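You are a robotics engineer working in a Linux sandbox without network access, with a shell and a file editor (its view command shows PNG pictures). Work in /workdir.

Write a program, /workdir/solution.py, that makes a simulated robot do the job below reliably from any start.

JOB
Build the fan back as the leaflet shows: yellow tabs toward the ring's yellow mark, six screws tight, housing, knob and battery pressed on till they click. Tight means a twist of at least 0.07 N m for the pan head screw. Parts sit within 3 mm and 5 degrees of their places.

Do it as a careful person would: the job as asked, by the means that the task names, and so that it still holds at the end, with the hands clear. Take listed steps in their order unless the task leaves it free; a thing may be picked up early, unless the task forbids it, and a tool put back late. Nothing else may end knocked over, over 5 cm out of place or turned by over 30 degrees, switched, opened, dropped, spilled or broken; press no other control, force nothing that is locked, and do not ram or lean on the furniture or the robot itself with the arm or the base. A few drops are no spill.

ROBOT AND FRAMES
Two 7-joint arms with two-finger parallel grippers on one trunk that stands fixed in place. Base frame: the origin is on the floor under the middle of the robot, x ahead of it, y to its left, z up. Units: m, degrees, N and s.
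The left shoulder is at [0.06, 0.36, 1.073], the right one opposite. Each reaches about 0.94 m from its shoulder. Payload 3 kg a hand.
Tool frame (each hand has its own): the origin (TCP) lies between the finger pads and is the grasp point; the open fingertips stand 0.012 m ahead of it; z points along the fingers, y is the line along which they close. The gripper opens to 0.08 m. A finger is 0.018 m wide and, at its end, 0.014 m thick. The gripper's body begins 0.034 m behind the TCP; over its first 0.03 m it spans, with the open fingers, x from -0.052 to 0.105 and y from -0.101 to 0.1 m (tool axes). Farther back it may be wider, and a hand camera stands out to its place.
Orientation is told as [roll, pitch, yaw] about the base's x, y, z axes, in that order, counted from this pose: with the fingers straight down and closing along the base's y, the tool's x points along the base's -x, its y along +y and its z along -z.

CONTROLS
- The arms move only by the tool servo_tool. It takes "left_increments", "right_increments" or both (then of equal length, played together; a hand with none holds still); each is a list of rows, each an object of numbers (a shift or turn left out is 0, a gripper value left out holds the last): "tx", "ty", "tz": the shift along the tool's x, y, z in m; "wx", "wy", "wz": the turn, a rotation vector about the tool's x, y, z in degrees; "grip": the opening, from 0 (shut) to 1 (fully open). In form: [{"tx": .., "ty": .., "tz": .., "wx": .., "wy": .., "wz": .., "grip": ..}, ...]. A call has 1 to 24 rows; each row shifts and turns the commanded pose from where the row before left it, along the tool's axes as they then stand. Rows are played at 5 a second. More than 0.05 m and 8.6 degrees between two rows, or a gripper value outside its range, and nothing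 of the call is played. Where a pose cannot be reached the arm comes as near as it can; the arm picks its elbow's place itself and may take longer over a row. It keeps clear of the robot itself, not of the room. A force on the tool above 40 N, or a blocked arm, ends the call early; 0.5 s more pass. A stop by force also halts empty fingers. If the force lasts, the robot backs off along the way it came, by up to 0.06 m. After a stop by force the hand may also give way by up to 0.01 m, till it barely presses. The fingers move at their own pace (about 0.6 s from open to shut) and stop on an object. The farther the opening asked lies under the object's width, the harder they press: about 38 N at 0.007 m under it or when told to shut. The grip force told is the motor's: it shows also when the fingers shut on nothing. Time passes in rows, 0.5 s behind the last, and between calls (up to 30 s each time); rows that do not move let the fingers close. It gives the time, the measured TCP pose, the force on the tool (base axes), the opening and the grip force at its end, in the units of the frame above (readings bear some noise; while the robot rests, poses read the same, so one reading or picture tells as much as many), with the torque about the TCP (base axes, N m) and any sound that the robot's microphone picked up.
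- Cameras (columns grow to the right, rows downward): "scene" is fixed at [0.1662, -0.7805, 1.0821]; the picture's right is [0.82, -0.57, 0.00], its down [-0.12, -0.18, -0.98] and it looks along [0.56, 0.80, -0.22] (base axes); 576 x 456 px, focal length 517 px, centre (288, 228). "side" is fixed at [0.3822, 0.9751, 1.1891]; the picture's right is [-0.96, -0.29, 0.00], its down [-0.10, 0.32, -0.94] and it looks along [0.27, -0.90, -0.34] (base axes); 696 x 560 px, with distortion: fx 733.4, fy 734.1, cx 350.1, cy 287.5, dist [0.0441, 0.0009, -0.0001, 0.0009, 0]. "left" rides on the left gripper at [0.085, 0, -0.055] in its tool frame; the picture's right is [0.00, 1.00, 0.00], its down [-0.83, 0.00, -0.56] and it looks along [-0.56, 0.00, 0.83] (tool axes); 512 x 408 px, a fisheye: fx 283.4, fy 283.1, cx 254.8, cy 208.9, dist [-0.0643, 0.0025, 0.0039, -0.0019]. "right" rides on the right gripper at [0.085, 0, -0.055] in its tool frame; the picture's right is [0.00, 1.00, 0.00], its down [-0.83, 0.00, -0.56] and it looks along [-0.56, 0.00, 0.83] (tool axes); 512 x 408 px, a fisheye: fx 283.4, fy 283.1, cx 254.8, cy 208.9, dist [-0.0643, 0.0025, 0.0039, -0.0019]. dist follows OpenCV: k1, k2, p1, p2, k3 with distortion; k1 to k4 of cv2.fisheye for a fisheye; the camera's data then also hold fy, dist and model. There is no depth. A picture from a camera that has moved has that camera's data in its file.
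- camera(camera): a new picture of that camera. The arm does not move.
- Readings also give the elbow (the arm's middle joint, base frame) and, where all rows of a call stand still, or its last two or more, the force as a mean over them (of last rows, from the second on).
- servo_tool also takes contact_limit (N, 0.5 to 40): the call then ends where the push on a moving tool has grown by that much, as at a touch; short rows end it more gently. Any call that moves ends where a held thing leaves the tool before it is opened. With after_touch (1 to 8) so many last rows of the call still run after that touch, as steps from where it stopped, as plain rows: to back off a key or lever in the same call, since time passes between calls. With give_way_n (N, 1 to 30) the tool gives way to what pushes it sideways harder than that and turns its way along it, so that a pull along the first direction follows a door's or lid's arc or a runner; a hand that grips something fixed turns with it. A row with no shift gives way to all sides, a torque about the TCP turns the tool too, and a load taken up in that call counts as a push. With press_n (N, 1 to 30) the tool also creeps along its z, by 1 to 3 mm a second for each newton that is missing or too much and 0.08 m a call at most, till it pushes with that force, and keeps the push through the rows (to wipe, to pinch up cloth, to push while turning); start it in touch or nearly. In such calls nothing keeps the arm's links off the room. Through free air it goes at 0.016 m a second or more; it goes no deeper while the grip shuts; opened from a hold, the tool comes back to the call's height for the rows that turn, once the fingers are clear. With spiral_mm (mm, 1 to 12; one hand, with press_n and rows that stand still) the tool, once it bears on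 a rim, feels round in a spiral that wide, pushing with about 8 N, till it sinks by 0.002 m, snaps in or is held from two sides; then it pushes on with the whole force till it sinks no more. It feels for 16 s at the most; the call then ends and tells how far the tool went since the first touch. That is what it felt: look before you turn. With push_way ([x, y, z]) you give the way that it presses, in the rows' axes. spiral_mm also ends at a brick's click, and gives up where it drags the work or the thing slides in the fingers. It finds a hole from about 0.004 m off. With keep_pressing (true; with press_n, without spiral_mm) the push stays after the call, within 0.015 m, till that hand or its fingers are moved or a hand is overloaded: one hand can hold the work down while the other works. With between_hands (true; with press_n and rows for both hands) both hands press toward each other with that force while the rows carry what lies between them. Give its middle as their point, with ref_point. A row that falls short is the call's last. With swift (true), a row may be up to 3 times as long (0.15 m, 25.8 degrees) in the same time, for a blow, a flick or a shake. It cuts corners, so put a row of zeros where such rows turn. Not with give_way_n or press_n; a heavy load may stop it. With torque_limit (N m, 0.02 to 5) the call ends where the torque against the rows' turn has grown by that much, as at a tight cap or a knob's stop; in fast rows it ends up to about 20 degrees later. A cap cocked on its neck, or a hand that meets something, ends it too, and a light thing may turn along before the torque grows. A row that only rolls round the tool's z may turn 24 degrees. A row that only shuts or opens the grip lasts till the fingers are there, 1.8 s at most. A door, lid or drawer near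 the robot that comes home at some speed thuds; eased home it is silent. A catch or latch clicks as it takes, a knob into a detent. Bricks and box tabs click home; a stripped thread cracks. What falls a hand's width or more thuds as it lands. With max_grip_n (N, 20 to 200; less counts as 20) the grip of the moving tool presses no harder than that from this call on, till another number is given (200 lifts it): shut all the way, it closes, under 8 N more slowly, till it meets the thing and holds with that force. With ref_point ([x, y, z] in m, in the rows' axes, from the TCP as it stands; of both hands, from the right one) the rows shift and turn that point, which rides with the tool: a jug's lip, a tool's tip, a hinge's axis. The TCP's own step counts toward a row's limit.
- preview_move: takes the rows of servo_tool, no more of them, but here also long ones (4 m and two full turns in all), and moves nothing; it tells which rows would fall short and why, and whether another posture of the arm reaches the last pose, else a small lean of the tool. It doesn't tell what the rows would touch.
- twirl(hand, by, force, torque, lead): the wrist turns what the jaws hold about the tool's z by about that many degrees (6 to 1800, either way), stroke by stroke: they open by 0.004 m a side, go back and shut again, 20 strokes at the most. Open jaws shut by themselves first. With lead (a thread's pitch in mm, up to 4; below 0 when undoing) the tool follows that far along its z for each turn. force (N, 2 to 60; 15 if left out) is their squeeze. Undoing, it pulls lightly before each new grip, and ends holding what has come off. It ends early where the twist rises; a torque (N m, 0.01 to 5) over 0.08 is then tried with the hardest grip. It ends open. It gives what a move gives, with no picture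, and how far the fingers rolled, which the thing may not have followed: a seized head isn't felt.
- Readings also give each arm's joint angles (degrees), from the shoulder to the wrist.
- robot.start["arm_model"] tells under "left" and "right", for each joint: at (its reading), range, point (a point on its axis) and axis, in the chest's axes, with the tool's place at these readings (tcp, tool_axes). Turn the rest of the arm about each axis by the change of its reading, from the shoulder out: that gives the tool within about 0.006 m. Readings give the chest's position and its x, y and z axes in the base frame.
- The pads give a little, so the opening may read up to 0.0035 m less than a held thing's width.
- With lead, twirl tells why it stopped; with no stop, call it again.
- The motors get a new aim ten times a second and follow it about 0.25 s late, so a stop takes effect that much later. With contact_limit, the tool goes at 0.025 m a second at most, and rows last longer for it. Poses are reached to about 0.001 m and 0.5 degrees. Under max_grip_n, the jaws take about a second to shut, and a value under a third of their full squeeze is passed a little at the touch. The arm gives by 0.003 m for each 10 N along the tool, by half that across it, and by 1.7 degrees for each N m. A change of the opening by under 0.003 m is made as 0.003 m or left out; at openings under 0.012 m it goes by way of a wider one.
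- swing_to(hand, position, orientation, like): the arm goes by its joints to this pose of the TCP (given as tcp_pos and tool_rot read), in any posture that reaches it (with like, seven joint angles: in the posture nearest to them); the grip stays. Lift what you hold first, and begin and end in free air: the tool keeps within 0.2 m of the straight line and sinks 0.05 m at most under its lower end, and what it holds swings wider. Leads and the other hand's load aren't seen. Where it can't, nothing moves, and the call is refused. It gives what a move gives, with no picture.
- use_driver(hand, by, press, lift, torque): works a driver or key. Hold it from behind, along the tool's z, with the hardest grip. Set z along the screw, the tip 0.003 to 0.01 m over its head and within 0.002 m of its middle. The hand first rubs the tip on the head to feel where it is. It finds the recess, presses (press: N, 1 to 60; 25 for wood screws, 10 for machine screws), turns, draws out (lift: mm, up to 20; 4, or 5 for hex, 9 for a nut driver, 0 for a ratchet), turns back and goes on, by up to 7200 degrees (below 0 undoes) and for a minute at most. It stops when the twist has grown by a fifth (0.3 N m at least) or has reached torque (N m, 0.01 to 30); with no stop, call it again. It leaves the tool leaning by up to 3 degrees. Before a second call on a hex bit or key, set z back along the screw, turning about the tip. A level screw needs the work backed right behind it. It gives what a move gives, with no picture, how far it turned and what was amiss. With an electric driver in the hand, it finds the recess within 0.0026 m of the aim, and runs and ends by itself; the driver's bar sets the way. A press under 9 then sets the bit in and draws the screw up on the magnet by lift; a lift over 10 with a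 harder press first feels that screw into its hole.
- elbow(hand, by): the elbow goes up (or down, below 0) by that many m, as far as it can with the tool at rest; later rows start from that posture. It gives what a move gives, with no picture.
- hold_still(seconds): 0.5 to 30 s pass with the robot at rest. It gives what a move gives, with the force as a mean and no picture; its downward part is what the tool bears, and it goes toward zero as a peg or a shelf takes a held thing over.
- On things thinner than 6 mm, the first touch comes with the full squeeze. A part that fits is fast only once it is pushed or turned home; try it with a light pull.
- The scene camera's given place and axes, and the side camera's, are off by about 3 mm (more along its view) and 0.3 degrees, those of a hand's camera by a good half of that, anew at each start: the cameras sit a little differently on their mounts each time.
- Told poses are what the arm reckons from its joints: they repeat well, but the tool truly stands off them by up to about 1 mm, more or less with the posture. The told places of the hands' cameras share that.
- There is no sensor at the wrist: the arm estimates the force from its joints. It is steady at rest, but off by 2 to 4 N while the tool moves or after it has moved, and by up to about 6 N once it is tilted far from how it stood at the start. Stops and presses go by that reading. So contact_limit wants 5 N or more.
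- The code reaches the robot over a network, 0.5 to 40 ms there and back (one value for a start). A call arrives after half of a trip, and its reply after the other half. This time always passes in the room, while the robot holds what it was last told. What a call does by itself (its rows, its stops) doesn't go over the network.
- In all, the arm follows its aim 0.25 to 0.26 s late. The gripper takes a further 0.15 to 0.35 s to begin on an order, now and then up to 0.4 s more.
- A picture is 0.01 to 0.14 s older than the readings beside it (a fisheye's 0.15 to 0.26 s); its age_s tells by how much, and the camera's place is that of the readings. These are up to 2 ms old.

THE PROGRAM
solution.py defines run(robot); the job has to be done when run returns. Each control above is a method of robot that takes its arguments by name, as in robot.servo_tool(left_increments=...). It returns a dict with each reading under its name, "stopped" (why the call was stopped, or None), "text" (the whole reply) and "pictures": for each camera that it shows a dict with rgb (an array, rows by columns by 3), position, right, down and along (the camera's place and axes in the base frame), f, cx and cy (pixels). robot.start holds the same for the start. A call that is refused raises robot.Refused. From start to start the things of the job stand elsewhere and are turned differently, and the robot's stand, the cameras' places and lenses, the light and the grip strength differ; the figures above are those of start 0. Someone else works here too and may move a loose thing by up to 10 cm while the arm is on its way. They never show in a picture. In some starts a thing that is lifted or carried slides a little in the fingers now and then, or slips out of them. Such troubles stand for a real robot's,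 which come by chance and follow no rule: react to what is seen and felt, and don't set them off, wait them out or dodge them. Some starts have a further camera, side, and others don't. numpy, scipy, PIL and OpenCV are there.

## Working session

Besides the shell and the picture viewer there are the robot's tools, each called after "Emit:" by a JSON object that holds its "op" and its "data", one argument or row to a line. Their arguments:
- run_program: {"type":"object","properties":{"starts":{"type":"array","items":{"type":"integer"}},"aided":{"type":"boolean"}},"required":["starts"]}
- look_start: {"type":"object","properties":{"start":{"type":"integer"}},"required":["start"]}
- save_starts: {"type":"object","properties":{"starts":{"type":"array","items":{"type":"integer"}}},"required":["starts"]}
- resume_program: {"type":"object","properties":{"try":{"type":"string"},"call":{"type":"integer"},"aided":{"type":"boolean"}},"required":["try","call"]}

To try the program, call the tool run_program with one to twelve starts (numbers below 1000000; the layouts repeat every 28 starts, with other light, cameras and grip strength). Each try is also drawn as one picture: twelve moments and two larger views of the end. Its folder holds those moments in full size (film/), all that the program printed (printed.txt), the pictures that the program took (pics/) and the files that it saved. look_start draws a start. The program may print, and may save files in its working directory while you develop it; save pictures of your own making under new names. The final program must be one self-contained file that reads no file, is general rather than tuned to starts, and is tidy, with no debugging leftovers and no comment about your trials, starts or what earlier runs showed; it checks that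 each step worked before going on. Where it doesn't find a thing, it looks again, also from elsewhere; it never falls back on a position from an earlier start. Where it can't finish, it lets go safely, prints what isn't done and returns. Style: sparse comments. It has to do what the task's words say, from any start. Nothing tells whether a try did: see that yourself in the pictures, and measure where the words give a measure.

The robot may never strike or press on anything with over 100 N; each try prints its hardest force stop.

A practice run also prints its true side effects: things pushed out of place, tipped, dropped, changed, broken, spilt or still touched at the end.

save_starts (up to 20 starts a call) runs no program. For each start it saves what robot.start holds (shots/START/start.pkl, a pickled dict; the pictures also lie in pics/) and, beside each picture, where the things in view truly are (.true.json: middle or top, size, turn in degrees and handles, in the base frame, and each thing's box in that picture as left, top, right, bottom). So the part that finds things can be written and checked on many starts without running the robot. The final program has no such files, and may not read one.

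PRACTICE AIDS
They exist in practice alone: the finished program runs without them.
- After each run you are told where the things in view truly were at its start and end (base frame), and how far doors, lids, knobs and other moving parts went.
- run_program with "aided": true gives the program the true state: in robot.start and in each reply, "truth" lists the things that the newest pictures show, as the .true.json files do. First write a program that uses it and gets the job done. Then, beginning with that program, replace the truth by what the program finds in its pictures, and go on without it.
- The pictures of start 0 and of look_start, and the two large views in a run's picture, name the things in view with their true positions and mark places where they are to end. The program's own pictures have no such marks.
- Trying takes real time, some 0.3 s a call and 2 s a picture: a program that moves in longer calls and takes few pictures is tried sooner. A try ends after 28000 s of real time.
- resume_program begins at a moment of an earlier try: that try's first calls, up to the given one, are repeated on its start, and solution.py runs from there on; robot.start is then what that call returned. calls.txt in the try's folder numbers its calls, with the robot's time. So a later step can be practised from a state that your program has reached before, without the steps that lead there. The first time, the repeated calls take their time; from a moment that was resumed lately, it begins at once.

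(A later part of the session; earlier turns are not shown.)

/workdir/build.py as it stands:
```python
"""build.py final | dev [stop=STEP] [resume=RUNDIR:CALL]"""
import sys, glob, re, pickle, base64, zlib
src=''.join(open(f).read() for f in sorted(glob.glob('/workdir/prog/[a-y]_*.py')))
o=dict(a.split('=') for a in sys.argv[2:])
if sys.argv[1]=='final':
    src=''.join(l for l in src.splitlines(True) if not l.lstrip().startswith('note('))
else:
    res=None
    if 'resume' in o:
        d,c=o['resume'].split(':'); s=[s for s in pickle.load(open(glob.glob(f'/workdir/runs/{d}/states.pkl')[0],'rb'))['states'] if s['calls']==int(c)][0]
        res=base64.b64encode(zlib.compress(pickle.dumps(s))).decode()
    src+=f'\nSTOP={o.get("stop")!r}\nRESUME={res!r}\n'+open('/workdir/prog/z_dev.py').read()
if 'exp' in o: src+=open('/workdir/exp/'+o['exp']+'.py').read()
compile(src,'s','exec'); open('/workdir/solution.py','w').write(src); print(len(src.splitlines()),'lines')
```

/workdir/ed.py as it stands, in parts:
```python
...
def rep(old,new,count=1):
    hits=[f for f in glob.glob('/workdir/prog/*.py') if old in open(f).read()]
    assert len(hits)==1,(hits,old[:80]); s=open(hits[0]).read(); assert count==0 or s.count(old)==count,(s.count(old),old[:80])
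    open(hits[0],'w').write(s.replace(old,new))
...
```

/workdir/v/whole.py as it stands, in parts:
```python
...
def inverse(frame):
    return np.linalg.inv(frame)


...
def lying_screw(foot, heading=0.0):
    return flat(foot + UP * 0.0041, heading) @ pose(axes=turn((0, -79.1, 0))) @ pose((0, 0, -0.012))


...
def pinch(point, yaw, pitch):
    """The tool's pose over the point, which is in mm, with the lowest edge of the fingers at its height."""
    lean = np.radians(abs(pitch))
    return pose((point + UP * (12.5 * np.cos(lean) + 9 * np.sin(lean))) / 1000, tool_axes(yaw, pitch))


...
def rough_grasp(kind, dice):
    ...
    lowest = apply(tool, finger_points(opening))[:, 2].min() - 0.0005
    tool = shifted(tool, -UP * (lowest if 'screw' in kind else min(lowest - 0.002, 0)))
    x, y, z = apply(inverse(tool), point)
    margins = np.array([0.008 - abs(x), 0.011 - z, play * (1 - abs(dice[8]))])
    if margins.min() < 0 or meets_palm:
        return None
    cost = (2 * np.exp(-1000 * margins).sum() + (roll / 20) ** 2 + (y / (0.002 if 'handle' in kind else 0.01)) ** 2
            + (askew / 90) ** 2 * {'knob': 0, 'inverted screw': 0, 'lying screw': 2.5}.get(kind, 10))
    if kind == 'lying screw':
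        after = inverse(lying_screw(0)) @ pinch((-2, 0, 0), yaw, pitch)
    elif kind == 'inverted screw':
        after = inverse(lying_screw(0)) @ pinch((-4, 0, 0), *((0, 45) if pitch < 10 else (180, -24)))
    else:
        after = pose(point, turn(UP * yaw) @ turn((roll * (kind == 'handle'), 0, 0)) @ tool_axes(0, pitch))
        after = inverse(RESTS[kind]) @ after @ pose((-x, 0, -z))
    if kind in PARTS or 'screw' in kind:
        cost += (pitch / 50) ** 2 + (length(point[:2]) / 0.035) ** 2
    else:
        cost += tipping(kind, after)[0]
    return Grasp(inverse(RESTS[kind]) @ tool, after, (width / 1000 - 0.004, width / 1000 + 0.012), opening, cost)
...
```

```bash
cd /workdir && sed -n 1,330p prog/f_job.py
```

```text
# What each part is mounted on, and its pose in that.
SEATS = {
    'guard': ('ring', pose((0, 0, 0.023))), 'handle': ('guard', pose((-0.081, 0, 0.07))),
    'housing': ('guard', pose((0.014, 0, 0.0585))), 'knob': ('housing', pose((-0.036, 0, 0.024))),
    'battery': ('housing', pose((0.021, 0, 0.024))),
}
# The mouths of the screw holes in the guard's frame.
RING_HOLES = [(x, y, 0.0065) for x, y in product((0.0919, -0.0919), repeat=2)]
HANDLE_HOLES = [(-0.07, y, 0.0723) for y in (-0.046, 0.046)]
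STANDING_DEPTH, TIGHT_DEPTH = 0.008, 0.012
# The turns of the fan at which the ring's lugs clear the jig's clamps.
FAN_YAWS = (0, 180, 135, -135, 45, -45)


class Job(Workplace):
    def __init__(self, robot):
        super().__init__(robot)
        self.tight, self.mounted = set(), set()
        self.just_seen, self.in_doubt, self.refused = None, True, 0

    def build(self):
        for _ in BLOCK_HOLES:
            self.attempt(self.stand_screw_ahead)
        self.attempt(self.clear_jig)
        self.attempt(self.mount, 'guard')
        self.fasten(RING_HOLES)
        self.attempt(self.present, HANDLE_HOLES)
        self.attempt(self.mount, 'handle')
        self.fasten(HANDLE_HOLES)
        self.attempt(self.turn_fan, 0)
        for name in ('housing', 'knob', 'battery'):
            self.attempt(self.mount, name)

    def left_to_do(self):
        names = [name for name in SEATS if name not in self.mounted]
        return names + [f'{6 - len(self.tight)} of the screws'] * (len(self.tight) < 6)

    def attempt(self, step, *arguments):
        """Does a step. After a setback it gets the hand free and looks at everything anew before it tries again."""
        for number in range(8):
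            try:
                if self.in_doubt:
                    self.recover()
                    self.take_stock(0.03 * (number > 1))
                    self.in_doubt = False
                note('step', step.__name__, arguments)
                return step(*arguments)
            except Setback as setback:
                print(f'{step.__name__}: {setback}')
                self.in_doubt = True
        raise GiveUp(f'{step.__name__} keeps failing')

    def recover(self):
        """Gets the hand clear and empty."""
        hand, load = self.hand, self.load()
        if load is not None and hand.width < hand.grasp.widths[0]:
            load.put(load.pose)
            load = None
        if load is None:
            hand.grip(hand.width + 0.01)
        with suppress(Setback):
            hand.lift(0.03)
        if load is not None:
            self.put_away(load)

    def take_stock(self, scatter=0.0):
        """Looks at everything anew. A screw that vanished over a hole is taken to be in it till the driver tells."""
        self.survey(scatter)
        guard, screw = self['guard'], self.handled
        if self.tight and guard.carrier is None:
            self.turn_fan(self.nearest_yaw())
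        for hole in set(RING_HOLES + HANDLE_HOLES) - set(self.seated) if len(self.screws) == 5 else ():
            if screw and screw.kind == 'screw' and length((screw.place - apply(guard.pose, hole))[:2]) < 0.025:
                self.screws.append(screw)
                screw.put(guard.pose @ pose(hole - UP * STANDING_DEPTH), guard)

    def withdraw(self):
        """Parks the hands. What cannot be put away is set down on the spot."""
        with suppress(Setback):
            self.recover()
        with suppress(Setback):
            if self.load() is not None:
                self.hand.probe(BENCH + 0.015, 0.005, 9)
                self.let_go(self.load(), self.load().pose)
        for hand in self.hands.values():
            with suppress(Setback):
                self.park(hand)

    # Taking and leaving things

    def next_move(self, candidates, goals):
        """A thing to move, a plan for it, and whether that plan takes one of the candidates to a goal."""
        ranked = sorted(((thing, self.direct(thing, goals)) for thing in candidates),
                        key=lambda pair: min(pair[1].cost, 9) + apart(pair[0].pose, goals[0]))
        for thing, direct in ranked:
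            if direct.cost > 5 and (thing.kind in PARTS or thing in self.loose_screws()):
                other, detour = self.shifting(thing, goals)
                if detour.cost + 2.5 < direct.cost:
                    return other, detour, False
            if direct.hand:
                return thing, direct, True
        raise NoGrasp(f'no grasp suits the {candidates[0].kind}')

    def shifting(self, thing, goals, later=()):
        """The thing, or first one that is in its way, and a plan to lay that down elsewhere."""
        room = Thing('room', pose((*thing.place[:2], BENCH)), [lathe([(0, 120), (20, 120)])])
        for other in self.blockers(thing):
            detour = self.detour(other, later=[room, Thing('guard', self.fan_pose(0))])
            if detour.hand:
                return other, detour
        return thing, self.detour(thing, goals, later)

    def fetch(self, candidates, goals):
        """Takes one of the candidates in a grasp that suits a goal, shifting things on the mat first if need be."""
        for _ in range(12):
            thing, plan, straight = self.next_move(candidates, goals)
            note('plan', thing, plan, straight)
            if self.pick_up(thing, plan):
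                if straight:
                    return thing
                self.set_down(thing, plan.goal)
        raise Setback(f'the {candidates[0].kind} never came to lie well')

    def clear_jig(self):
        """Moves away what would be hard to take with the guard on the ring."""
        guard = Thing('guard', self.fan_pose(0))
        for thing in self.loose_parts()[1:] + self.loose_screws():
            for _ in range(8):
                later = self.takings(thing, [*self.all_but(thing), guard])[0].cost
                if later < 2.5 or later <= self.takings(thing, self.all_but(thing))[0].cost + 1.5:
                    break
                other, plan = self.shifting(thing, None, [guard])
                note('plan', other, plan, False)
                if plan.hand is None:
                    break
                if self.pick_up(other, plan):
                    self.set_down(other, plan.goal)

    def pick_up(self, thing, plan):
        """False if the last look shows that the plan no longer holds."""
        hand, grasp = plan.hand, plan.grasp
        self.use(hand)
        self.handled = thing
        planned, on_floor = thing.pose @ grasp.before, thing in self.loose_screws()
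        if thing.kind == 'driver':
            self.sight_driver(planned)
        elif self.just_seen != (thing, self.link.reply['clock']):
            self.confirm(self['guard'] if thing.carrier is self['guard'] else thing, planned)
            self.just_seen = thing, self.link.reply['clock']
        tool = thing.pose @ grasp.before
        if apart(tool, planned) > 0.012 or angle_between(tool, planned) > 20 or np.isinf(
                Relief(self.all_but(thing)).rate(hand, tool[None], grasp.opening)[0]):
            return False
        hand.grip(grasp.opening)
        self.descend(shifted(tool, UP * 0.002 * on_floor))
        if on_floor:
            hand.probe(tool[2, 3] - 0.0025, 0.001, 5)
            hand.follow(at_height(hand.aim, hand.pose[2, 3] + 0.0002))
        hand.grip(0)
        note('gripped', thing, grasp)
        if not grasp.widths[0] < hand.width < grasp.widths[1]:
            hand.misses.append(tool)
            if thing.kind == 'screw':
                thing.put(thing.pose)
            raise Setback(f'the grasp on the {thing.kind} failed')
        carrier, thing.carrier = thing.carrier, hand
        thing.local, hand.grasp = inverse(grasp.after), grasp
        self.lift_off(thing, 0.075 if thing.kind == 'driver' else 0.02, carrier)
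        if thing.attitude == 'handle':
            self.sight_load(hand.picture())
        return True

    def lift_off(self, thing, by, carrier=None):
        hand, height = self.hand, self.hand.aim[2, 3]
        if hand.probe(height + by, 0.005, 20):
            hand.probe(height, 0.005, 35)
            self.let_go(thing, thing.pose, carrier)
            raise Setback(f'the {thing.kind} is stuck')
        self.check_hold()

    def confirm(self, thing, near):
        carrier, sides = thing.carrier, (swivelled(near, thing.place, UP * turn) for turn in (0, 90, -90))
        if not any(self.observe(thing, side) for side in sides) or thing.carrier is not carrier:
            if thing.carrier is self['block']:
                self.screws.remove(thing)
            raise Setback(f'the {thing.kind} is not where it should be')

    def check_hold(self):
        if self.hand.width < self.hand.grasp.widths[0]:
            raise Setback(f'the {self.load().kind} slipped out')

    def placing_costs(self, thing, goals):
        return Relief(self.all_but(thing)).rate(self.hand, goals @ inverse(thing.local), release_of(self.hand.grasp))

    def choose(self, thing, goals):
        """The index of the goal that suits the grasp on the thing best."""
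        costs = self.placing_costs(thing, goals)
        if np.isinf(costs.min()):
            raise Setback(f'the {thing.kind} cannot be taken to its place')
        return np.argmin(costs + angle_between(goals, thing.pose) / 400)

    def bring(self, thing, goal, gap):
        size = radius_of(thing.solids) / 2
        self.descend(shifted(goal @ inverse(thing.local), UP * gap), apply(thing.local, [(size, 0, 0), (-size, 0, 0)]))
        self.check_hold()
        note('brought', thing, goal)

    def sink(self, thing, goal, beyond=0.002):
        """Lowers a held thing till it touches; tells how far it stays above the goal."""
        pace = {'screw': 0.0012, 'driver': 0.003}.get(thing.kind, 0.002)
        self.hand.probe((goal @ inverse(thing.local))[2, 3] - beyond, pace)
        note('sunk', thing, goal)
        return (thing.pose - goal)[2, 3]

    def dabs(self, thing, goal, play, lift, tries):
        """Lowers a held thing at spots round the goal, the likeliest first; yields how far it stays above it."""
        spots = plane_points(goal[:3, 3], (7 * play, 7 * play), play / 3, 0)[..., :2].reshape(-1, 2)
        odds = np.exp(-length(spots - goal[:2, 3]) / play)
        self.bring(thing, goal, lift)
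        for _ in range(tries):
            height = self.sink(thing, goal, 0.0045)
            odds *= 1 - 0.97 * np.exp(-(length(spots - thing.place[:2]) / (1.3 * play)) ** 4)
            yield height
            above = shifted(self.hand.aim, UP * max(lift - (thing.pose - goal)[2, 3], 0.002))
            self.hand.follow(above, shifted(above, np.append(spots[odds.argmax()] - thing.place[:2], 0)), pace=0.015)
        raise Setback(f'the {thing.kind} does not go into its place')

    def feel_in(self, thing, goal, force, spiral):
        """Pushes a held thing down, feeling round for the way in; tells how far it stays above the goal."""
        self.hand.press(force, spiral_mm=spiral)
        note('felt', thing, goal)
        return (thing.pose - goal)[2, 3]

    def let_go(self, thing, frame, carrier=None):
        self.check_hold()
        self.hand.grip(release_of(self.hand.grasp))
        thing.put(frame, carrier)
        self.hand.lift(0.045 if thing.kind == 'driver' else 0.025, 0.012)

    def set_down(self, thing, goal):
        self.bring(thing, goal, 0.008)
        if all(self.sink(thing, goal, -0.0008 if thing.kind == 'screw' else 0.006) > 0.012 for _ in range(2)):
            raise Setback(f'the {thing.kind} does not reach the mat')
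        self.let_go(thing, goal)
        if thing.kind in PARTS and goal[2, 2] < 0.9999 and not self.examine(thing, apply(goal, middle_of(thing.kind))):
            raise Setback(f'the {thing.kind} is not where it was laid')

    def put_away(self, thing):
        if thing.kind == 'driver':
            return self.return_driver()
        if self['ring'].rides_on(thing):
            return self.lower_fan(self.nearest_yaw())
        hand, relief, tool = self.hand, Relief(self.all_but(thing)), inverse(thing.local)
        if thing.kind == 'screw' or tool[2, 2] > -0.68:
            tool = pinch((0, 0, 0), 0, 20)
            tool = shifted(tool, -UP * apply(tool @ thing.local, shape_points(thing.kind))[:, 2].min(initial=0))
        for places in self.free_places(thing, relief):
            tools = np.array([levelled(place, BENCH) @ tool for place in places])
            costs = relief.rate(hand, tools, release_of(hand.grasp))
            if costs.min() < 4:
                self.travel(shifted(tools[costs.argmin()], UP * 0.06))
                if hand.probe(tools[0, 2, 3] - 0.004, 0.003, 7) and hand.aim[2, 3] > tools[0, 2, 3] + 0.014:
                    hand.probe(tools[0, 2, 3] - 0.004, 0.003, 9)
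                return self.let_go(thing, places[costs.argmin()])
        raise Setback(f'there is no room for the {thing.kind}')

    # Screws

    def stand_screw(self):
        """Stands a loose screw in the block, where it can be taken by its head."""
        block = self['block']
        holes = [hole for hole in np.array(BLOCK_HOLES) / 1000
                 if all(length((screw.local[:3, 3] - hole)[:2]) > 0.01 for screw in self.ready_screws())]
        seats = np.vstack([any_yaw(pose(hole - UP * 0.0035), 20) for hole in holes])
        screw = self.fetch(self.loose_screws(), block.pose @ seats)
        seat = seats[self.choose(screw, block.pose @ seats)]
        self.update(block, self.look(apply(block.pose, seat[:3, 3]), block.pose @ seat @ inverse(screw.local), 0.13))
        self.insert(screw, block, seat, 0.0035, 26)
        self.confirm(screw, self.hand.aim)

    def stand_screw_ahead(self):
        with suppress(NoGrasp):
            if self.loose_screws():
                self.stand_screw()

    def rake(self, screw):
        """Draws a screw out of a place where the hand cannot take it, with the tip of the driver."""
        driver = self['driver']
        others = [*self.all_but(screw, driver), Thing('driver', driver.pose)]
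        for _ in range(12):
            start, way = self.way_out(screw, Relief(others))
            goals = np.vstack([pose(start, turn((0, -lean, 0))) @ any_yaw(np.eye(4)) for lean in (0, 10, 20)])
            if driver.carrier is None:
                self.fetch([driver], goals)
            hand, goal = self.hand, goals[self.choose(driver, goals)]
            self.bring(driver, goal, 0.012)
            self.sink(driver, goal, 0.004)
            hand.lift(0.001)
            if hand.slide(shifted(hand.aim, way * 0.035), 0.002, 6):
                hand.aim = hand.pose
            hand.lift(0.03)
            screw.put(shifted(screw.pose, way * 0.014))
            sides = [hand.aim @ pose((0, aside, 0)) for aside in (0.05, -0.05)]
            if not any(self.observe(screw, side) for side in sides) or self.takings(screw, others)[0].cost < 4:
                break
        self.return_driver()
        self.take_stock()

    def way_out(self, screw, relief):
        """Where to set the driver's tip behind a screw, and the way to the nearest spot that is easy to reach."""
        neck = apply(screw.pose, (0, 0, 0.011)) * (1, 1, 0) + UP * (top_of(self.support_of(screw)) + 0.001)
        ways, distances = any_yaw(np.eye(4))[:, :3, 0], np.arange(-0.01, 0.15, 0.005)
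        paths = neck + ways[:, None] * distances[:, None]
        free = np.cumprod(relief.gaps(paths[:, :, None])[1] > 0, 1)[:, 6::4]
        tools = np.array([pinch((0, 0, 0), yaw, pitch) for yaw in range(0, 360, 45) for pitch in (0, 30)])
        tools = np.array([shifted(tools, spot) for spot in paths[:, 6::4].reshape(-1, 3)]).reshape(-1, 4, 4)
        costs = np.min([relief.rate(hand, tools, 0.025) for hand in self.hands.values()], 0)
        costs = costs.reshape(*free.shape, -1).min(2)
        way = ways[np.argmin((np.minimum(costs, 9) + distances[6::4] * 30 + 20 * (1 - free)).min(1))]
        return neck - way * 0.01, way

    def insert(self, screw, base, seat, depth, tries):
        """Lowers a screw into a hole. The tries are few, since each miss tilts it further between the pads."""
        goal, rim, slack = base.pose @ seat, depth, 0.001 + depth / 7
        for height in self.dabs(screw, goal, 0.0007, depth + 0.0025, tries):
            rim = max(rim, min(height, depth + 0.002))
            if slack < height < rim - 0.0012:
                self.feel_in(screw, goal, 5, 1.5)
```

```bash
cd /workdir && sed -n 330,620p prog/f_job.py
```

```text
                self.feel_in(screw, goal, 5, 1.5)
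                height = self.sink(screw, goal, 0.0045)
            if height < -0.004 and base.kind == 'guard':
                raise Setback('the screw went down beside its hole')
            if height < slack:
                return self.let_go(screw, shifted(goal, UP * (depth - STANDING_DEPTH)), base)

    def hole_seats(self, hole):
        return any_yaw(pose(hole - UP * 0.007))

    def seat_screw(self, hole, via):
        """Puts a screw into the hole. If it is far from the block, the hands pass it on in the hole `via`."""
        guard, seats = self['guard'], self.hole_seats(hole)
        if hole in self.seated:
            return
        self.lay_anew(hole)
        self.stand_screw_ahead()
        if via and via not in self.seated:
            self.seat_screw(via, None)
        elif not via and not self.ready_screws():
            if not self.loose_screws():
                raise Setback('a screw is not to be seen')
            self.rake(self.loose_screws()[0])
            self.stand_screw()
        if via and self.direct(self.seated[via], guard.pose @ seats).hand is None:
            return
        screw = self.fetch([self.seated[via]] if via else self.ready_screws(), guard.pose @ seats)
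        seat = seats[self.choose(screw, guard.pose @ seats)]
        view = self.look(apply(guard.pose, hole), guard.pose @ seat @ inverse(screw.local), 0.16)
        self.sight_hole(hole, view)
        if (offset := hole_offset(view, apply(guard.pose, hole))) is not None:
            guard.put(shifted(guard.pose, offset * (length(offset) > 0.0007)), guard.carrier)
        note('disc', None if offset is None else (offset[:2] * 1000).round(1))
        self.refused += 1
        self.insert(screw, guard, seat, 0.007, min(8 + 6 * self.refused, 26))
        self.refused = 0

    def lay_anew(self, hole):
        """Lays the guard or the handle anew if its first screw will not go in."""
        name, holes = ('guard', RING_HOLES) if hole in RING_HOLES else ('handle', HANDLE_HOLES)
        if self.refused > 1 and not set(holes) & set(self.seated):
            self.refused = 0
            self.mounted.discard(name)
        if name not in self.mounted:
            self.mount(name)

    def ready_screws(self):
        return [screw for screw in self.screws if screw.carrier is self['block']]

    @property
    def seated(self):
        return {hole: screw for hole in RING_HOLES + HANDLE_HOLES for screw in self.screws
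                if screw.carrier is self['guard'] and length(screw.local[:2, 3] - hole[:2]) < 0.01}

    def driver_goals(self, guard_pose, hole):
        return any_yaw(pose(apply(guard_pose, hole) + UP * 0.005))

    def within_reach(self, holes, guard_pose):
        """The holes that can be served with the guard in that pose: the cost, and the hole to pass the screw on in."""
        guard, driver = self['guard'], self['driver']
        actual, guard.local = guard.local, inverse(guard.carrier.pose) @ guard_pose
        relief, guard.local = Relief(self.all_but(driver, *self.screws)), actual
        sources = np.array([self['block'].pose @ pose((0, 0, 0.012)),
                            *(guard_pose @ pose(hole - UP * STANDING_DEPTH) for hole in holes)])
        seating = np.array([[plan.cost for plan in self.plan(sources, guard_pose @ self.hole_seats(hole),
                                                             GRASPS['standing screw'], relief)] for hole in holes])
        seating[:, 1:] += seating[:, 0] + 1.5
        driving = [self.plan(driver.pose[None], self.driver_goals(guard_pose, hole), GRASPS['driver'], relief)[0].cost
                   for hole in holes]
        note('reach', yaw_of(guard_pose), seating.min(1), driving)
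        return {hole: (costs.min() + cost, [None, *holes][costs.argmin()])
                for hole, costs, cost in zip(holes, seating, driving) if costs.min() < 10 and cost < 6}

    def fasten(self, holes):
        for _ in range(8):
            holes = [hole for hole in holes if hole not in self.tight]
            if not holes:
                return
            near = self.attempt(self.present, holes)
            for hole in sorted(near, key=lambda hole: near[hole] is None):
                self.attempt(self.seat_screw, hole, near[hole])
            for hole in near:
                self.attempt(self.tighten, hole)
            self.attempt(self.return_driver)
        raise GiveUp('a screw does not stay in its hole')

    def tighten(self, hole):
        driver, guard = self['driver'], self['guard']
        if hole not in self.seated:
            return
        if driver.carrier is not None and self.placing_costs(driver, self.driver_goals(guard.pose, hole)).min() > 4:
            self.return_driver()
        if driver.carrier is None:
            self.fetch([driver], self.driver_goals(guard.pose, hole))
        hand, choice = self.hand, self.choose(driver, self.driver_goals(guard.pose, hole))
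        self.bring(driver, self.driver_goals(guard.pose, hole)[choice], 0.016)
        view = hand.picture()
        self.sight_load(view)
        self.sight_hole(hole, view)
        head = self.find_recess(self.seated[hole], self.driver_goals(guard.pose, hole)[choice])
        clicked = any('click' in hand.press(14, 8)['text'] for _ in range(5) if driver.place[2] > head - 0.0088)
        note('driven', driver, self.driver_goals(guard.pose, hole)[choice])
        home = driver.place[2] < apply(guard.pose, hole)[2] + 0.005 or driver.place[2] < head - 0.006
        askew = (apply(guard.pose, hole) - driver.place) * (1, 1, 0)
        if clicked and length(askew) > 0.003:
            driver.put(shifted(driver.pose, askew * 0.8), hand)
        self.draw_out()
        if not (clicked and home):
            raise Setback('the screw is not tight')
        self.seated[hole].local = pose(hole - UP * TIGHT_DEPTH)
        self.tight.add(hole)
        self['ring'].put(guard.pose @ inverse(SEATS['guard'][1]), guard)

    def sight_hole(self, hole, view):
        """Corrects the fan's pose from the view, most closely at that hole."""
        guard, handle = self['guard'], self['handle']
        seen = self.update(guard, view)
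        solids = guard.solids + [solid.moved(handle.local) for solid in handle.solids if handle.carrier is guard]
        others = [thing for thing in self.all_but(handle) if thing is not guard]
        frame, score = fit(solids, guard.pose, [view], sliding(0.0025), others, hole, 0.03)
        note('update', guard, view, frame, score, others)
        if score > 0.55:
            guard.put(frame, guard.carrier)
        elif not seen:
            raise Setback('a screw hole is not to be seen')

    def find_recess(self, screw, goal):
        """Dabs at a screw's head until the bit sinks into the recess; tells the height of the head."""
        hand, driver = self.hand, self['driver']
        places = plane_points(goal[:3, 3], (0.012, 0.012), 0.0005, 0)[..., :2].reshape(-1, 2)
        hand.follow(shifted(goal @ inverse(driver.local), UP * 0.012))
        target, dabs = goal[:2, 3] + 0.003 * hand.aim[:2, 1], []
        tip = driver.place
        for _ in range(24):
            hand.follow(shifted(hand.aim, np.append(target - tip[:2], 0)))
            touched = hand.probe((goal @ inverse(driver.local))[2, 3] - 0.0035, 0.0015, 5)
            tip = driver.place
            note('dab', np.round((tip - goal[:3, 3]) * 1000, 1), touched)
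            dabs.append((tip[:2], tip[2] if touched else 0))
            head, odds = max(BENCH, *(height for _, height in dabs)), np.exp(-length(places - goal[:2, 3]) / 0.0012)
            if head < goal[2, 3] - 0.002:
                if len(dabs) == 6:
                    self.screws.remove(screw)
                    raise Setback('there is no screw in the hole')
                head = goal[2, 3] + 0.0047
            elif 0.0011 < head - dabs[-1][1] < 0.0043:
                return head
            for place, height in dabs:
                nearest, farthest = [(1.3, 5.6), (0, 1.3), (5, 99)][np.digitize(head - height, (0.0011, 0.0043))]
                odds[np.abs(length(places - place) * 2000 - nearest - farthest) > farthest - nearest] *= 0.03
            target = places[ndimage.gaussian_filter(odds.reshape(49, 49), 1.5).argmax()]
            hand.lift(max(head, goal[2, 3] + 0.005) + 0.004 - tip[2])
        raise Setback('the bit did not find the recess')

    def draw_out(self):
        """Turns the bit back to the middle of its play before lifting it, or else it would take the fan along."""
        hand, tip, down = self.hand, self['driver'].place, self.hand.pose[2, 3]
        for _ in range(4):
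            hand.lift(0.006)
            hand.follow(swivelled(hand.aim, tip, UP * 10))
            before = hand.picture()
            hand.follow(*(shifted(swivelled(hand.aim, tip, UP * (step % 2 * 2)), UP * 0.0025 * step)
                          for step in range(1, 9)))
            if not rose_with_bit(before, hand.picture()):
                return
            hand.probe(down - 0.002)
            hand.press(14)
        raise GiveUp('the bit sticks in a screw')

    def return_driver(self):
        driver, goal = self['driver'], self['stand'].pose @ DRIVER_SEAT
        if driver.carrier is not None:
            next(height for height in self.dabs(driver, goal, 0.002, 0.068, 24) if height < 0.022)
            self.let_go(driver, goal)

    # The fan and its parts

    def fan_pose(self, yaw):
        return self['jig'].pose @ flat((0, 0, 0.012), yaw) @ SEATS['guard'][1]

    def nearest_yaw(self):
        return min(FAN_YAWS, key=lambda yaw: angle_between(self.fan_pose(yaw), self['guard'].pose))

    def present(self, holes):
        """Turns the fan in its jig if that brings more of the holes within reach; tells which are."""
        near = self.within_reach(holes, self['guard'].pose)
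        if self.tight and sum(cost < 7 for cost, _ in near.values()) < len(holes):
            reached = {yaw: self.within_reach(holes, self.fan_pose(yaw)).values() for yaw in FAN_YAWS}
            self.turn_fan(max(FAN_YAWS, key=lambda yaw: sum(30 - cost for cost, _ in reached[yaw])))
            near = self.within_reach(holes, self['guard'].pose)
        if not near:
            raise GiveUp('a screw hole is out of reach')
        limit = 7 if len(near) == len(holes) and max(cost for cost, _ in near.values()) < 7 else 4
        easiest = sorted(near, key=lambda hole: near[hole][0])[:2]
        return {hole: via for hole, (cost, via) in near.items() if cost < limit or hole in easiest}

    def turn_fan(self, yaw):
        guard, goal = self['guard'], self.fan_pose(yaw)
        if angle_between(goal, guard.pose) > 20 or guard.carrier is None:
            choices = [grasp for grasp in GRASPS['guard'] if 'handle' not in self.mounted or grasp.before[0, 0] > 0.5]
            plan = self.plan(guard.pose[None], goal[None], choices, Relief(self.all_but(guard)))[0]
            note('plan', guard, plan, True)
            if plan.hand is None or not self.pick_up(guard, plan):
                raise Setback('no grasp suits the fan')
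            self.lower_fan(yaw)

    def lower_fan(self, yaw):
        guard, goal = self['guard'], self.fan_pose(yaw)
        self.nestle(guard, goal, 0.022)
        self.let_go(guard, goal, self['jig'])
        self.observe(guard, self.hand.aim)

    def nestle(self, thing, goal, lift):
        for height in self.dabs(thing, goal, 0.0022, lift, 12):
            if height > 0.0018:
                self.feel_in(thing, goal, 6, 3)
                height = self.sink(thing, goal)
            if height < 0.0018:
                return

    def mount(self, name):
        part, base, seat = self[name], self[SEATS[name][0]], SEATS[name][1]
        seats = any_yaw(seat) if name == 'knob' else seat[None]
        if name == 'guard':
            self.sight_ring()
        self.fetch([part], base.pose @ seats)
        seat = seats[self.choose(part, base.pose @ seats)]
        if name != 'guard':
            tool = base.pose @ seat @ inverse(part.local)
            self.update(base, self.look(tool[:3, 3], tool, 0.13))
        {'guard': self.lay_guard, 'handle': self.lay_handle}.get(name, self.snap_on)(part, base, seat)
        self.mounted.add(name)

    def lay_guard(self, guard, ring, seat):
        goal = ring.pose @ seat
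        self.nestle(guard, goal, 0.012)
        self.let_go(guard, goal, self['jig'])
        if not self.observe(guard, upright(self.hand.aim)) or apart(guard.pose, goal) > 0.012:
            guard.put(guard.pose)
            raise Setback('the guard is not on the ring')

    def lay_handle(self, handle, guard, seat):
        self.nestle(handle, guard.pose @ seat, 0.012)
        self.let_go(handle, guard.pose @ seat, guard)
        view = self.close_up(handle, upright(self.hand.aim))
        if not self.update(handle, view):
            handle.put(handle.pose)
            raise Setback('the handle is not on the guard')
        others = [thing for thing in self.all_but() if thing is not guard]
        tabs = fit(guard.solids, guard.pose, [view], sliding(0.005, 3), others, seat[:3, 3], 0.075)[0]
        off = inverse(tabs @ seat) @ handle.pose
        note('handle off', off[:2, 3].round(4), yaw_of(off).round(1))
        if not -0.0012 < off[0, 3] < 0.0029 or abs(off[1, 3]) > 0.003 or abs(yaw_of(off)) > 4:
            handle.local = seat @ flat((*off[:2, 3], 0), yaw_of(off))
            raise Setback('the feet of the handle are not in their pockets')
        handle.local = seat

    def snap_on(self, part, base, seat):
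        goal = base.pose @ seat
        self.bring(part, goal, 0.019 if part.kind == 'housing' else 0.012)
        self.link.sounds = ''
        self.sink(part, goal, 0)
        for _ in range(4):
            if (part.pose - goal)[2, 3] > 0.004:
                self.feel_in(part, goal, 28, 4)
            else:
                self.hand.press(30, 10)
            self.hand.ease()
            note('felt', part, goal)
            if 'snap' in self.link.sounds:
                return self.let_go(part, goal, base)
        raise Setback(f'the {part.kind} did not click')


def run(robot):
    job = Job(robot)
    try:
        job.build()
    except Exception as reason:
        note('error', traceback.format_exc()[-900:])
        print(f'Stopped: {reason}. Not done: {", ".join(job.left_to_do())}.')
    job.withdraw()
```

```bash
cd /workdir && cat t80.py && cat prog/c_arm.py
```

```text
from lib import *
import re
R=[]
for f in sorted(glob.glob('runs/04[489]*/log.txt')+glob.glob('runs/05*/log.txt')):
    L=[l for l in open(f).read().split('\n') if l and not re.search('swung|route|slow|spots',l)]
    try: E={e['view']:e for e in pickle.load(open(f.replace('log.txt','states.pkl'),'rb'))['events']}
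    except Exception: continue
    plan=None; fr=None
    for i,l in enumerate(L):
        if ' plan ' in l: plan=l if 'lying screw' in l and 'None' not in l else None
        if 'see screw' in l and '[' in l: fr=E[int(re.search(r' v(\d+)',l)[1])]['frame']
        if plan and ('gripped' in l or 'force on' in l) and fr is not None:
            a=[float(x) for x in plan.split('[')[-1].strip(']').split()]
            ask=wrap(np.degrees(np.arctan2(fr[1,2],fr[0,2]))-a[2])
            g=re.search(r'w ([-\d.]+) z ([-\d.]+)',l); er=re.search(r'err (\[[^]]*\])',l)
            nxt=next((m for m in L[i+1:] if re.search('PRINT|sunk|STEP',m)),'')
            R.append((f[5:17],l.split()[0],'detour' in plan,float(plan.split(' de' if 'detour' in plan else ' di')[0].split()[-1]),a[0],a[1],round(float(ask)),float(g[1]) if g else -1,float(g[2]) if g else 99,round(float(length(eval(er[1])))) if er else -1,'slip' if 'left the tool' in nxt else 'fail' if 'PRINT' in nxt else 'ok')); plan=None
for det in (False,True):
    S=[r for r in R if r[2]==det]; print('detour',det,len(S),{k:sum(r[-1]==k for r in S) for k in('ok','slip','fail')})
S=[r for r in R if r[2]]
for lo in range(0,90,15):
    T=[r for r in S if lo<=90-abs(abs(r[6])-90)<=lo+15]; print(lo,len(T),{k:sum(r[-1]==k for r in T) for k in('ok','slip','fail')},'wide',sum(r[7]>12 for r in T))
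for r in R:
    if r[-1]=='fail' : print(r)


class Chain:
    """The kinematics of one arm, for many poses at once."""

    def __init__(self, model, chest):
        self.at, self.limits = np.array(model['at']), np.array(model['range']) + (1.0, -1.0)
        self.limits[3, 0] = 34
        self.axes = np.array(model['axis']) @ chest[:3, :3].T
        self.axes /= length(self.axes)[:, None]
        self.points = apply(chest, model['point'])
        self.tool = chest @ pose(model['tcp'], Rotation.from_matrix(np.array(model['tool_axes']).T).as_matrix())
        self.shoulder = self.points[1]
        self.base_sense, self.roll_sense = np.sign(self.axes[0, 2]), -np.sign(self.axes[6] @ self.tool[:3, 2])

    def bearing(self, tools):
        offset = tools[..., :3, 3] - self.shoulder
        return np.degrees(np.arctan2(offset[..., 1], offset[..., 0]))

    def forward(self, joints):
        frame = np.tile(np.eye(4), (len(joints), 1, 1))
        axes, points = [], []
        for axis, point, angle in zip(self.axes, self.points, (joints - self.at).T):
            axes.append(frame[:, :3, :3] @ axis)
            points.append(apply(frame, point))
            step = np.tile(np.eye(4), (len(joints), 1, 1))
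            step[:, :3, :3] = turn(np.outer(angle, axis))
            step[:, :3, 3] = point - step[:, :3, :3] @ point
            frame = frame @ step
        return frame @ self.tool, np.stack(axes, 1), np.stack(points, 1)

    def solve(self, tools, spare=3, near=None):
        """Joint angles, near the given ones or else with the elbow on top, and whether they reach the poses."""
        low, high = self.limits[:, 0] + spare, self.limits[:, 1] - spare
        bearing, middle = self.bearing(tools), self.limits[6].mean()
        joints = np.tile([0.0, 20.0, 0.0, 100.0, 0.0, 60.0, 0.0], (len(tools), 1))
        joints[:, 0] = bearing * self.base_sense
        joints[:, 6] = middle + wrap((tool_angles(tools)[:, 2] - bearing) * self.roll_sense - middle)
        if near is not None:
            joints[:] = near
        free = np.tile([1.0, 1, near is not None, 1, 1, 1, 1], (len(tools), 1))
        for count in range(28):
            reached, axes, points = self.forward(joints)
            twist = Rotation.from_matrix(tools[:, :3, :3] @ np.swapaxes(reached[:, :3, :3], 1, 2)).as_rotvec()
            error = np.hstack([tools[:, :3, 3] - reached[:, :3, 3], twist * 0.3])
            if length(error).max() < 1e-4:
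                break
            rates = np.concatenate([np.cross(axes, reached[:, None, :3, 3] - points), axes * 0.3], 2) * free[..., None]
            gram = np.swapaxes(rates, 1, 2) @ rates + np.eye(6) * (2e-5 + 0.05 * length(error) ** 2)[:, None, None]
            step = np.degrees((rates @ np.linalg.solve(gram, error[..., None]))[..., 0])
            wanted = joints + step / np.maximum(1, np.abs(step).max(1) / 25)[:, None]
            joints = np.clip(wanted, low, high)
            if count >= 10:
                free = ((joints > low) & (joints < high)).astype(float)
        return joints, (length(error) < 5e-4) & (np.abs(joints[:, 2]) < 40)

    def strain(self, joints):
        room = np.minimum(joints - self.limits[:, 0], self.limits[:, 1] - joints)
        return np.sum(np.maximum(1 - room / (16, 16, 16, 26, 16, 16, 16), 0) ** 2, 1) * 2.5 + (joints[:, 2] / 30) ** 2

    def underside(self, joints):
        """Points under the wrist and the forearm."""
        _, axes, points = self.forward(joints)
        wrist, elbow, across = points[:, 5], points[:, 3], axes[:, 5]
        centres = np.stack([wrist + (elbow - wrist) * along + across * side
                            for along in (0, .15, .3, .5, .7) for side in (-.075, 0, .075)], 1)
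        ball = np.array([v / length(v) for v in np.array(list(product((-1, 0, 1), (-1, 0, 1), (-1, 0)))) if v.any()])
        return (centres[:, :, None] + ball * 0.056).reshape(len(joints), -1, 3)


class Hand:
    """One arm with its gripper. `aim` is the pose that it was last told to take."""
    GIVE = 0.0003  # m per N

    def __init__(self, link, side):
        self.link, self.side = link, side
        start = link.reply
        self.chain = Chain(start['arm_model'][side], pose(start['chest position'], np.array(start['chest axes']).T))
        self.aim = self.pose
        self.lens_shift, self.grasp, self.misses = np.zeros(3), None, []

    def reading(self, name):
        return np.array(self.link.reply[f'{self.side}_{name}'], float)

    @property
    def pose(self):
        roll, pitch, yaw = self.reading('tool_rot')
        return pose(self.reading('tcp_pos'), tool_axes(yaw, pitch, roll))

    @property
    def width(self):
        return float(self.reading('width'))

    @staticmethod
    def rows(start, end, pace=0.045):
        spin = Rotation.from_matrix(start[:3, :3].T @ end[:3, :3]).as_rotvec(degrees=True)
        count = int(max(1, np.ceil(apart(start, end) / pace), np.ceil(length(spin) / 8.4)))
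        shifts = [(end - start)[:3, 3] / count @ start[:3, :3] @ turn(spin * i / count) for i in range(count)]
        return [dict(zip(('tx', 'ty', 'tz', 'wx', 'wy', 'wz'), map(float, [*shift, *spin / count])))
                for shift in shifts]

    def play(self, rows, **options):
        for first in range(0, len(rows), 24):
            reply = self.link.call('servo_tool', **{f'{self.side}_increments': rows[first:first + 24]}, **options)
            why = reply['stopped'] or ''
            if 'out of reach' in reply['text']:
                self.aim = self.pose
                raise NoRoom(f'the {self.side} arm fell short')
            if 'left the tool' in why or 'blocked' in why or why and not options:
                self.aim = self.pose
                raise Setback(why)
            if why:
                break
        return reply

    def follow(self, *poses, pace=0.03):
        rows = [row for start, end in pairwise((self.aim, *poses)) if not np.allclose(start, end)
                for row in self.rows(start, end, pace)]
        self.aim = poses[-1]
        if rows:
            self.play(rows)

    def swing(self, tool, joints):
        """Goes by short strides, since the robot may choose a way of its own for a long one."""
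        start = self.reading('joint angles')
        postures = np.linspace(start, joints, int(np.abs(joints - start).max() / 35) + 2)[1:]
        for aim, posture in zip([*self.chain.forward(postures)[0][:-1], tool], postures):
            note('swinging', posture)
            try:
                reply = self.link.call('swing_to', hand=self.side, position=aim[:3, 3].tolist(),
                                       orientation=tool_angles(aim).tolist(), like=posture.tolist())
            except Refusal:
                note('refused', sys.exc_info()[1], self.reading('joint angles').round(), posture.round(), joints.round())
                self.follow(aim)
                continue
            note('swung', aim, posture)
            self.aim = aim
            if reply['stopped'] or apart(self.pose, aim) > 0.01:
                self.aim = self.pose
                raise Setback(reply['stopped']) if reply['stopped'] else NoRoom(f'the {self.side} arm fell short')

    def lift(self, by, pace=0.015):
        self.follow(shifted(self.aim, UP * by), pace=pace)

    def settle(self, points):
        """Corrects the hand until those points of the tool stand where they were told to."""
        for _ in range(3):
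            if length(apply(self.aim, points) - apply(self.pose, points)).max() < 0.0007:
                break
            self.play([{key: 0.8 * value for key, value in row.items()} for row in self.rows(self.pose, self.aim)])

    def slide(self, end, pace, force):
        """Goes gently to the pose; tells whether something stopped the hand first."""
        rows, self.aim = self.rows(self.aim, end, pace), end
        return self.play(rows, contact_limit=force)['stopped'] is not None

    def probe(self, height, pace=0.003, force=6):
        """Goes down or up until the TCP is at that height; tells whether something stopped it first."""
        touched = self.slide(at_height(self.aim, height), pace, force)
        if touched:
            self.aim = at_height(self.aim, self.pose[2, 3])
        return touched

    def press(self, force, rows=5, **options):
        reply = self.play([{'tz': 0.0}] * rows, press_n=force, push_way=(-self.aim[2, :3]).tolist(), **options)
        self.aim = self.pose if reply['stopped'] else at_height(self.aim, self.pose[2, 3] - force * self.GIVE)
        return reply

    def ease(self):
        self.follow(at_height(self.aim, self.pose[2, 3]), pace=0.003)

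    def grip(self, opening):
        self.play([{'grip': float(np.clip(opening / 0.08, 0, 1))}])

    def open_wide(self):
        if self.width < 0.078:
            self.grip(0.08)

    def picture(self):
        self.play([{'tz': 0.0}])
        picture = self.link.call('camera', camera=self.side)['pictures'][self.side]
        return View(picture, self.width, self.lens_shift)


class Link:
    """The robot, its newest readings, and what it has heard."""

    def __init__(self, robot):
        self.robot, self.reply, self.sounds = robot, dict(robot.start), ''

    def call(self, name, **arguments):
        try:
            reply = getattr(self.robot, name)(**arguments)
        except self.robot.Refused as refusal:
            raise Refusal(f'{name} was refused: {refusal}') from refusal
        self.reply.update(reply)
        self.sounds += ' '.join(line for line in reply['text'].splitlines() if 'heard' in line)
        return reply
```

```bash
cd /workdir && cat ed.py && cat lg && ls runs | tail -15 && grep -n "guard does not go" -B12 -A3 runs/055_start348/log.txt | cut -c1-260
```

```text
import glob
def rep(old,new,count=1):
    hits=[f for f in glob.glob('/workdir/prog/*.py') if old in open(f).read()]
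    assert len(hits)==1,(hits,old[:80]); s=open(hits[0]).read(); assert count==0 or s.count(old)==count,(s.count(old),old[:80])
    open(hits[0],'w').write(s.replace(old,new))
def fn(head,new):
    """replace the def/class that starts with `head` (incl. indent)"""
    hits=[f for f in glob.glob('/workdir/prog/[a-y]*.py') if '\n'+head in open(f).read()]
    assert len(hits)==1,(hits,head); L=open(hits[0]).read().split('\n')
    i=[k for k,l in enumerate(L) if l.startswith(head)]; assert len(i)==1,head; i=i[0]; ind=len(head)-len(head.lstrip()); j=i+1
    while j<len(L) and (not L[j].strip() or len(L[j])-len(L[j].lstrip())>ind): j+=1
    e=j
    while not L[e-1].strip(): e-=1
    L[i:(e if new else j)]=new.strip('\n').split('\n') if new else []
    open(hits[0],'w').write('\n'.join(L).rstrip('\n')+'\n')
#!/bin/bash
# lg RUN [fromcall [tocall]]
awk -v a=${2:-0} -v b=${3:-99999} '$1>=a && $1<=b' /workdir/runs/$1/log.txt | grep -v "  find \|  spots\|  screws \|it sank and bears" | sed -E "s/\(the readings are from after the stop\)//; s/; the commanded pose is now the measured one//; s/yaw -?0.0 //; s/tilt 0 ?//; s/\['tiperr//; s/'\]//; s/^([0-9]+) [0-9]+ +/\1 /; s/\.0?([], ])/\1/g; s/, / /g; s/ +/ /g; s/-0([] ])/0\1/g; s/\[ /[/g; s/([[ -])0\./\1./g" | cut -c1-170
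054_start328
054_start330
054_start333
055_start338
055_start339
055_start341
055_start342
055_start343
055_start346
055_start348
055_start349
055_start352
055_start353
055_start355
055_start357
251-975 1531   sunk [3.8, -2.4, 5.2] F [1.0, 0.0, -4.0]  w 35.8 err [-0.8, 1.8, -5.2] yaw 0.0 tilt 0 
252-977 1534   sunk [-3.7, 1.7, 11.7] F [5.0, -2.0, -5.0]  w 35.8 err [-1.2, 1.6, -5.7] yaw 0.0 tilt 0 
253-978 1542    ! stopped in row 5 (left hand): it sank and bears again, or is held from two sides
254-978 1542   felt [0.2, -1.0, 5.2] F [2.0, -1.0, 0.0]  w 35.8 err [-1.2, 1.6, -5.2] yaw 0.5 tilt 0 
255-979 1543   sunk [0.2, -0.9, 5.2] F [2.0, -2.0, -0.0]  w 35.8 err [-1.2, 1.5, -5.2] yaw 0.4 tilt 0 
256-981 1545   sunk [1.8, 5.6, 10.3] F [5.0, -2.0, -3.0]  w 35.8 err [-0.7, 1.2, -5.3] yaw 0.5 tilt 1 
257-982 1558    ! stopped in row 5 (left hand): it sank and bears again, or is held from two sides
258-982 1558   felt [4.8, -1.9, 5.3] F [3.0, -0.0, -2.0]  w 35.8 err [-0.7, 0.7, -5.3] yaw 0.0 tilt 0 
259-983 1559   sunk [5.1, -1.7, 5.3] F [4.0, -0.0, -1.0]  w 35.8 err [-1.1, 1.5, -5.3] yaw 0.0 tilt 0 
260-985 1561   sunk [6.4, -0.1, 7.3] F [-1.0, -1.0, 2.0]  w 35.8 err [-1.4, 0.9, -5.3] yaw 0.0 tilt 0 
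261-986 1578   felt [2.9, -1.4, 5.1] F [6.0, 3.0, 2.0]  w 35.8 err [-1.9, 1.3, -5.1] yaw 0.5 tilt 0 
262-987 1580   sunk [2.5, -1.5, 5.1] F [3.0, 2.0, -1.0]  w 35.8 err [-1.6, 0.5, -5.0] yaw 0.4 tilt 0 
263:988 1580 PRINT mount: the guard does not go into its place
264-1031 1631   find guard [[0.61, 0.46], [0.61, 0.34], [0.44, 0.33]]
265-1031 1631   find housing [[0.45, 0.61], [0.64, 0.61], [0.45, 0.48], [0.64, 0.48]]
266-1031 1631   find battery [[0.72, 0.57], [0.72, 0.57], [0.47, 0.47], [0.47, 0.47]]
```

```bash
cd /workdir && export OMP_NUM_THREADS=1 OPENBLAS_NUM_THREADS=1 && python3 - <<'E'
from ed import *
rep("""    if kind == 'lying screw':
        after = inverse(lying_screw(0)) @ pinch((-2, 0, 0), yaw, pitch)
""","""    if kind == 'lying screw':
        cost += 3 * np.exp(-((abs(askew) - 57) / 15) ** 2)  # pinched from corner to corner, it springs away
        after = inverse(lying_screw(0)) @ pinch((-2, 0, 0), yaw, pitch)
""")
E
python3 build.py dev && python3 lint.py; cat dry.py | head -60
```

```text
2392 lines
unused in module {'CELL', 'SIZE', 'GIVE', 'MARGINS', 'LIFTS', 'CORNER'}
unused def __getitem__
undefined set()
long Counter({130: 4, 170: 3, 145: 2, 135: 2, 120: 1, 240: 1, 155: 1, 230: 1, 210: 1, 140: 1, 275: 1, 250: 1, 200: 1, 125: 1, 205: 1, 185: 1})
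from w import *
import lib, tr, types
class Fake:
    class Refused(Exception): pass
    def __init__(s,start): s.start=start; s.t=0; s.calls=0; s.short=0
    def setp(s,h,T,q=None):
        q,ok=h.chain.solve(T[None],0,h.reading('joint angles') if q is None else q); s.short+=not ok[0]
        s.T[h.side]=T
        return {h.side+'_tcp_pos':T[:3,3],h.side+'_tool_rot':tool_angles(T),h.side+'_joint angles':q[0],'clock':s.t,'stopped':None,'text':'heard: snap click'}
    def servo_tool(s,**k):
        side='left' if 'left_increments' in k else 'right'; h=s.job.hands[side]; T=s.T[side]; o={}
        for r in k[side+'_increments']:
            T=T@pose([r.get(a,0) for a in('tx','ty','tz')],turn([r.get(a,0) for a in('wx','wy','wz')])); s.t+=.2
            if 'grip' in r: o[side+'_width']=r['grip']*.08 or s.w; s.t+=.8
        s.t+=.5; s.calls+=1
        return {**s.setp(h,T),**o}
    def swing_to(s,hand,position,orientation,like):
        s.t+=2; return s.setp(s.job.hands[hand],pose(position,tool_axes(*orientation[::-1])),like)
def dry(n,keep=False):
    J=world(n); R=Fake(J.link.reply); J.link.robot=R; R.job=J; R.T={k:h.aim for k,h in J.hands.items()}; C=J['jig'].place; log=[]
    def nt(*a):
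        if a[0]=='plan':
            p=a[2]; log.append('%s%s%s%.1f'%('' if a[3] else '~',attitude(a[1].kind,a[1].pose)[:2],p.hand.side[0].upper() if p.hand else '-',p.cost))
            if p.grasp: R.w=np.mean(p.grasp.widths)
        if a[0]=='route' and len(a[1])>2: log.append('v')
        if a[0]=='reach': J.reach=a
    lib.note=nt
    def pr(*a):
        log.append('['+' '.join(a)+']')
        for t in J.loose_screws(): log.append('%s'%((t.place-C)[:2].round(3)))
        raise GiveUp('')
    lib.print=pr
    Hand.picture=lambda s:None
    J.update=J.sight_hole=lambda *a:True
    def fr(screw,goal):
        J.hand.follow(shifted(goal@inverse(J['driver'].local),-UP*.002)); return goal[2,3]+.005
    J.in_doubt=False; J.sight_swing=lambda h:0; J.find_recess=fr; J.beside_tip=lambda:np.random.rand(99)
    _s=J.sink; J.sink=lambda t,g,b=0:_s(t,g,min(b,0.001))
    t=time.time()
    try: J.build()
    except GiveUp as e: log.append('GIVEUP '+str(e))
    r='%d %s cpu %ds sim %ds short %d: %s'%(n,C[:2].round(2),time.time()-t,R.t,R.short,' '.join(log)[-900:])
    return (J,r) if keep else r
def why(hand,relief,tools,opening):
    f=relief.gaps(apply(tools,finger_points(opening)))[0]>=-.0005; b=relief.gaps(apply(tools,HAND_POINTS))[0]>=.002
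    q,r=hand.chain.solve(tools); r2=hand.chain.solve(shifted(tools,UP*.06))[1]; u=relief.gaps(hand.chain.underside(q))[3]>.01
    return np.select([~r,~r2,~f,~b,~u],['.',',','f','b','u'],'#')
def table(J,thing,choices,frame=None,side='right',extra=(),without=()):
    R=Relief([*J.all_but(thing,*without),*extra]); frame=thing.pose if frame is None else frame; rows={}
    for g in choices:
        T=frame@g.before; a=tool_angles(T); rows.setdefault(round(a[1]),[]).append((round(a[2])%360,why(J.hands[side],R,T[None],g.opening)[0]))
    for p in sorted(rows): print('   %4d'%p,' '.join('%d%s'%x for x in sorted(rows[p])) if len(rows[p])<9 else ''.join(x[1] for x in sorted(rows[p])))
def draw(J):
    R=Relief(J.all_but()); C=J['jig'].place; c=R.cells(C); im=np.clip((R.layers[0][c[0]-170:c[0]+260,c[1]-400:c[1]+130]-BENCH)/.12,0,1)**.5*255
    return cv2.applyColorMap(im.astype(np.uint8)[::-1,::-1],cv2.COLORMAP_TURBO)
if __name__=='__main__':
    from multiprocessing import Pool
    ns=[int(a) for a in sys.argv[1:]] or range(28)
    if len(ns)==1:
        import cProfile,pstats; p=cProfile.Profile(); print(p.runcall(dry,ns[0])); pstats.Stats(p).sort_stats('cumtime').print_stats(22)
```

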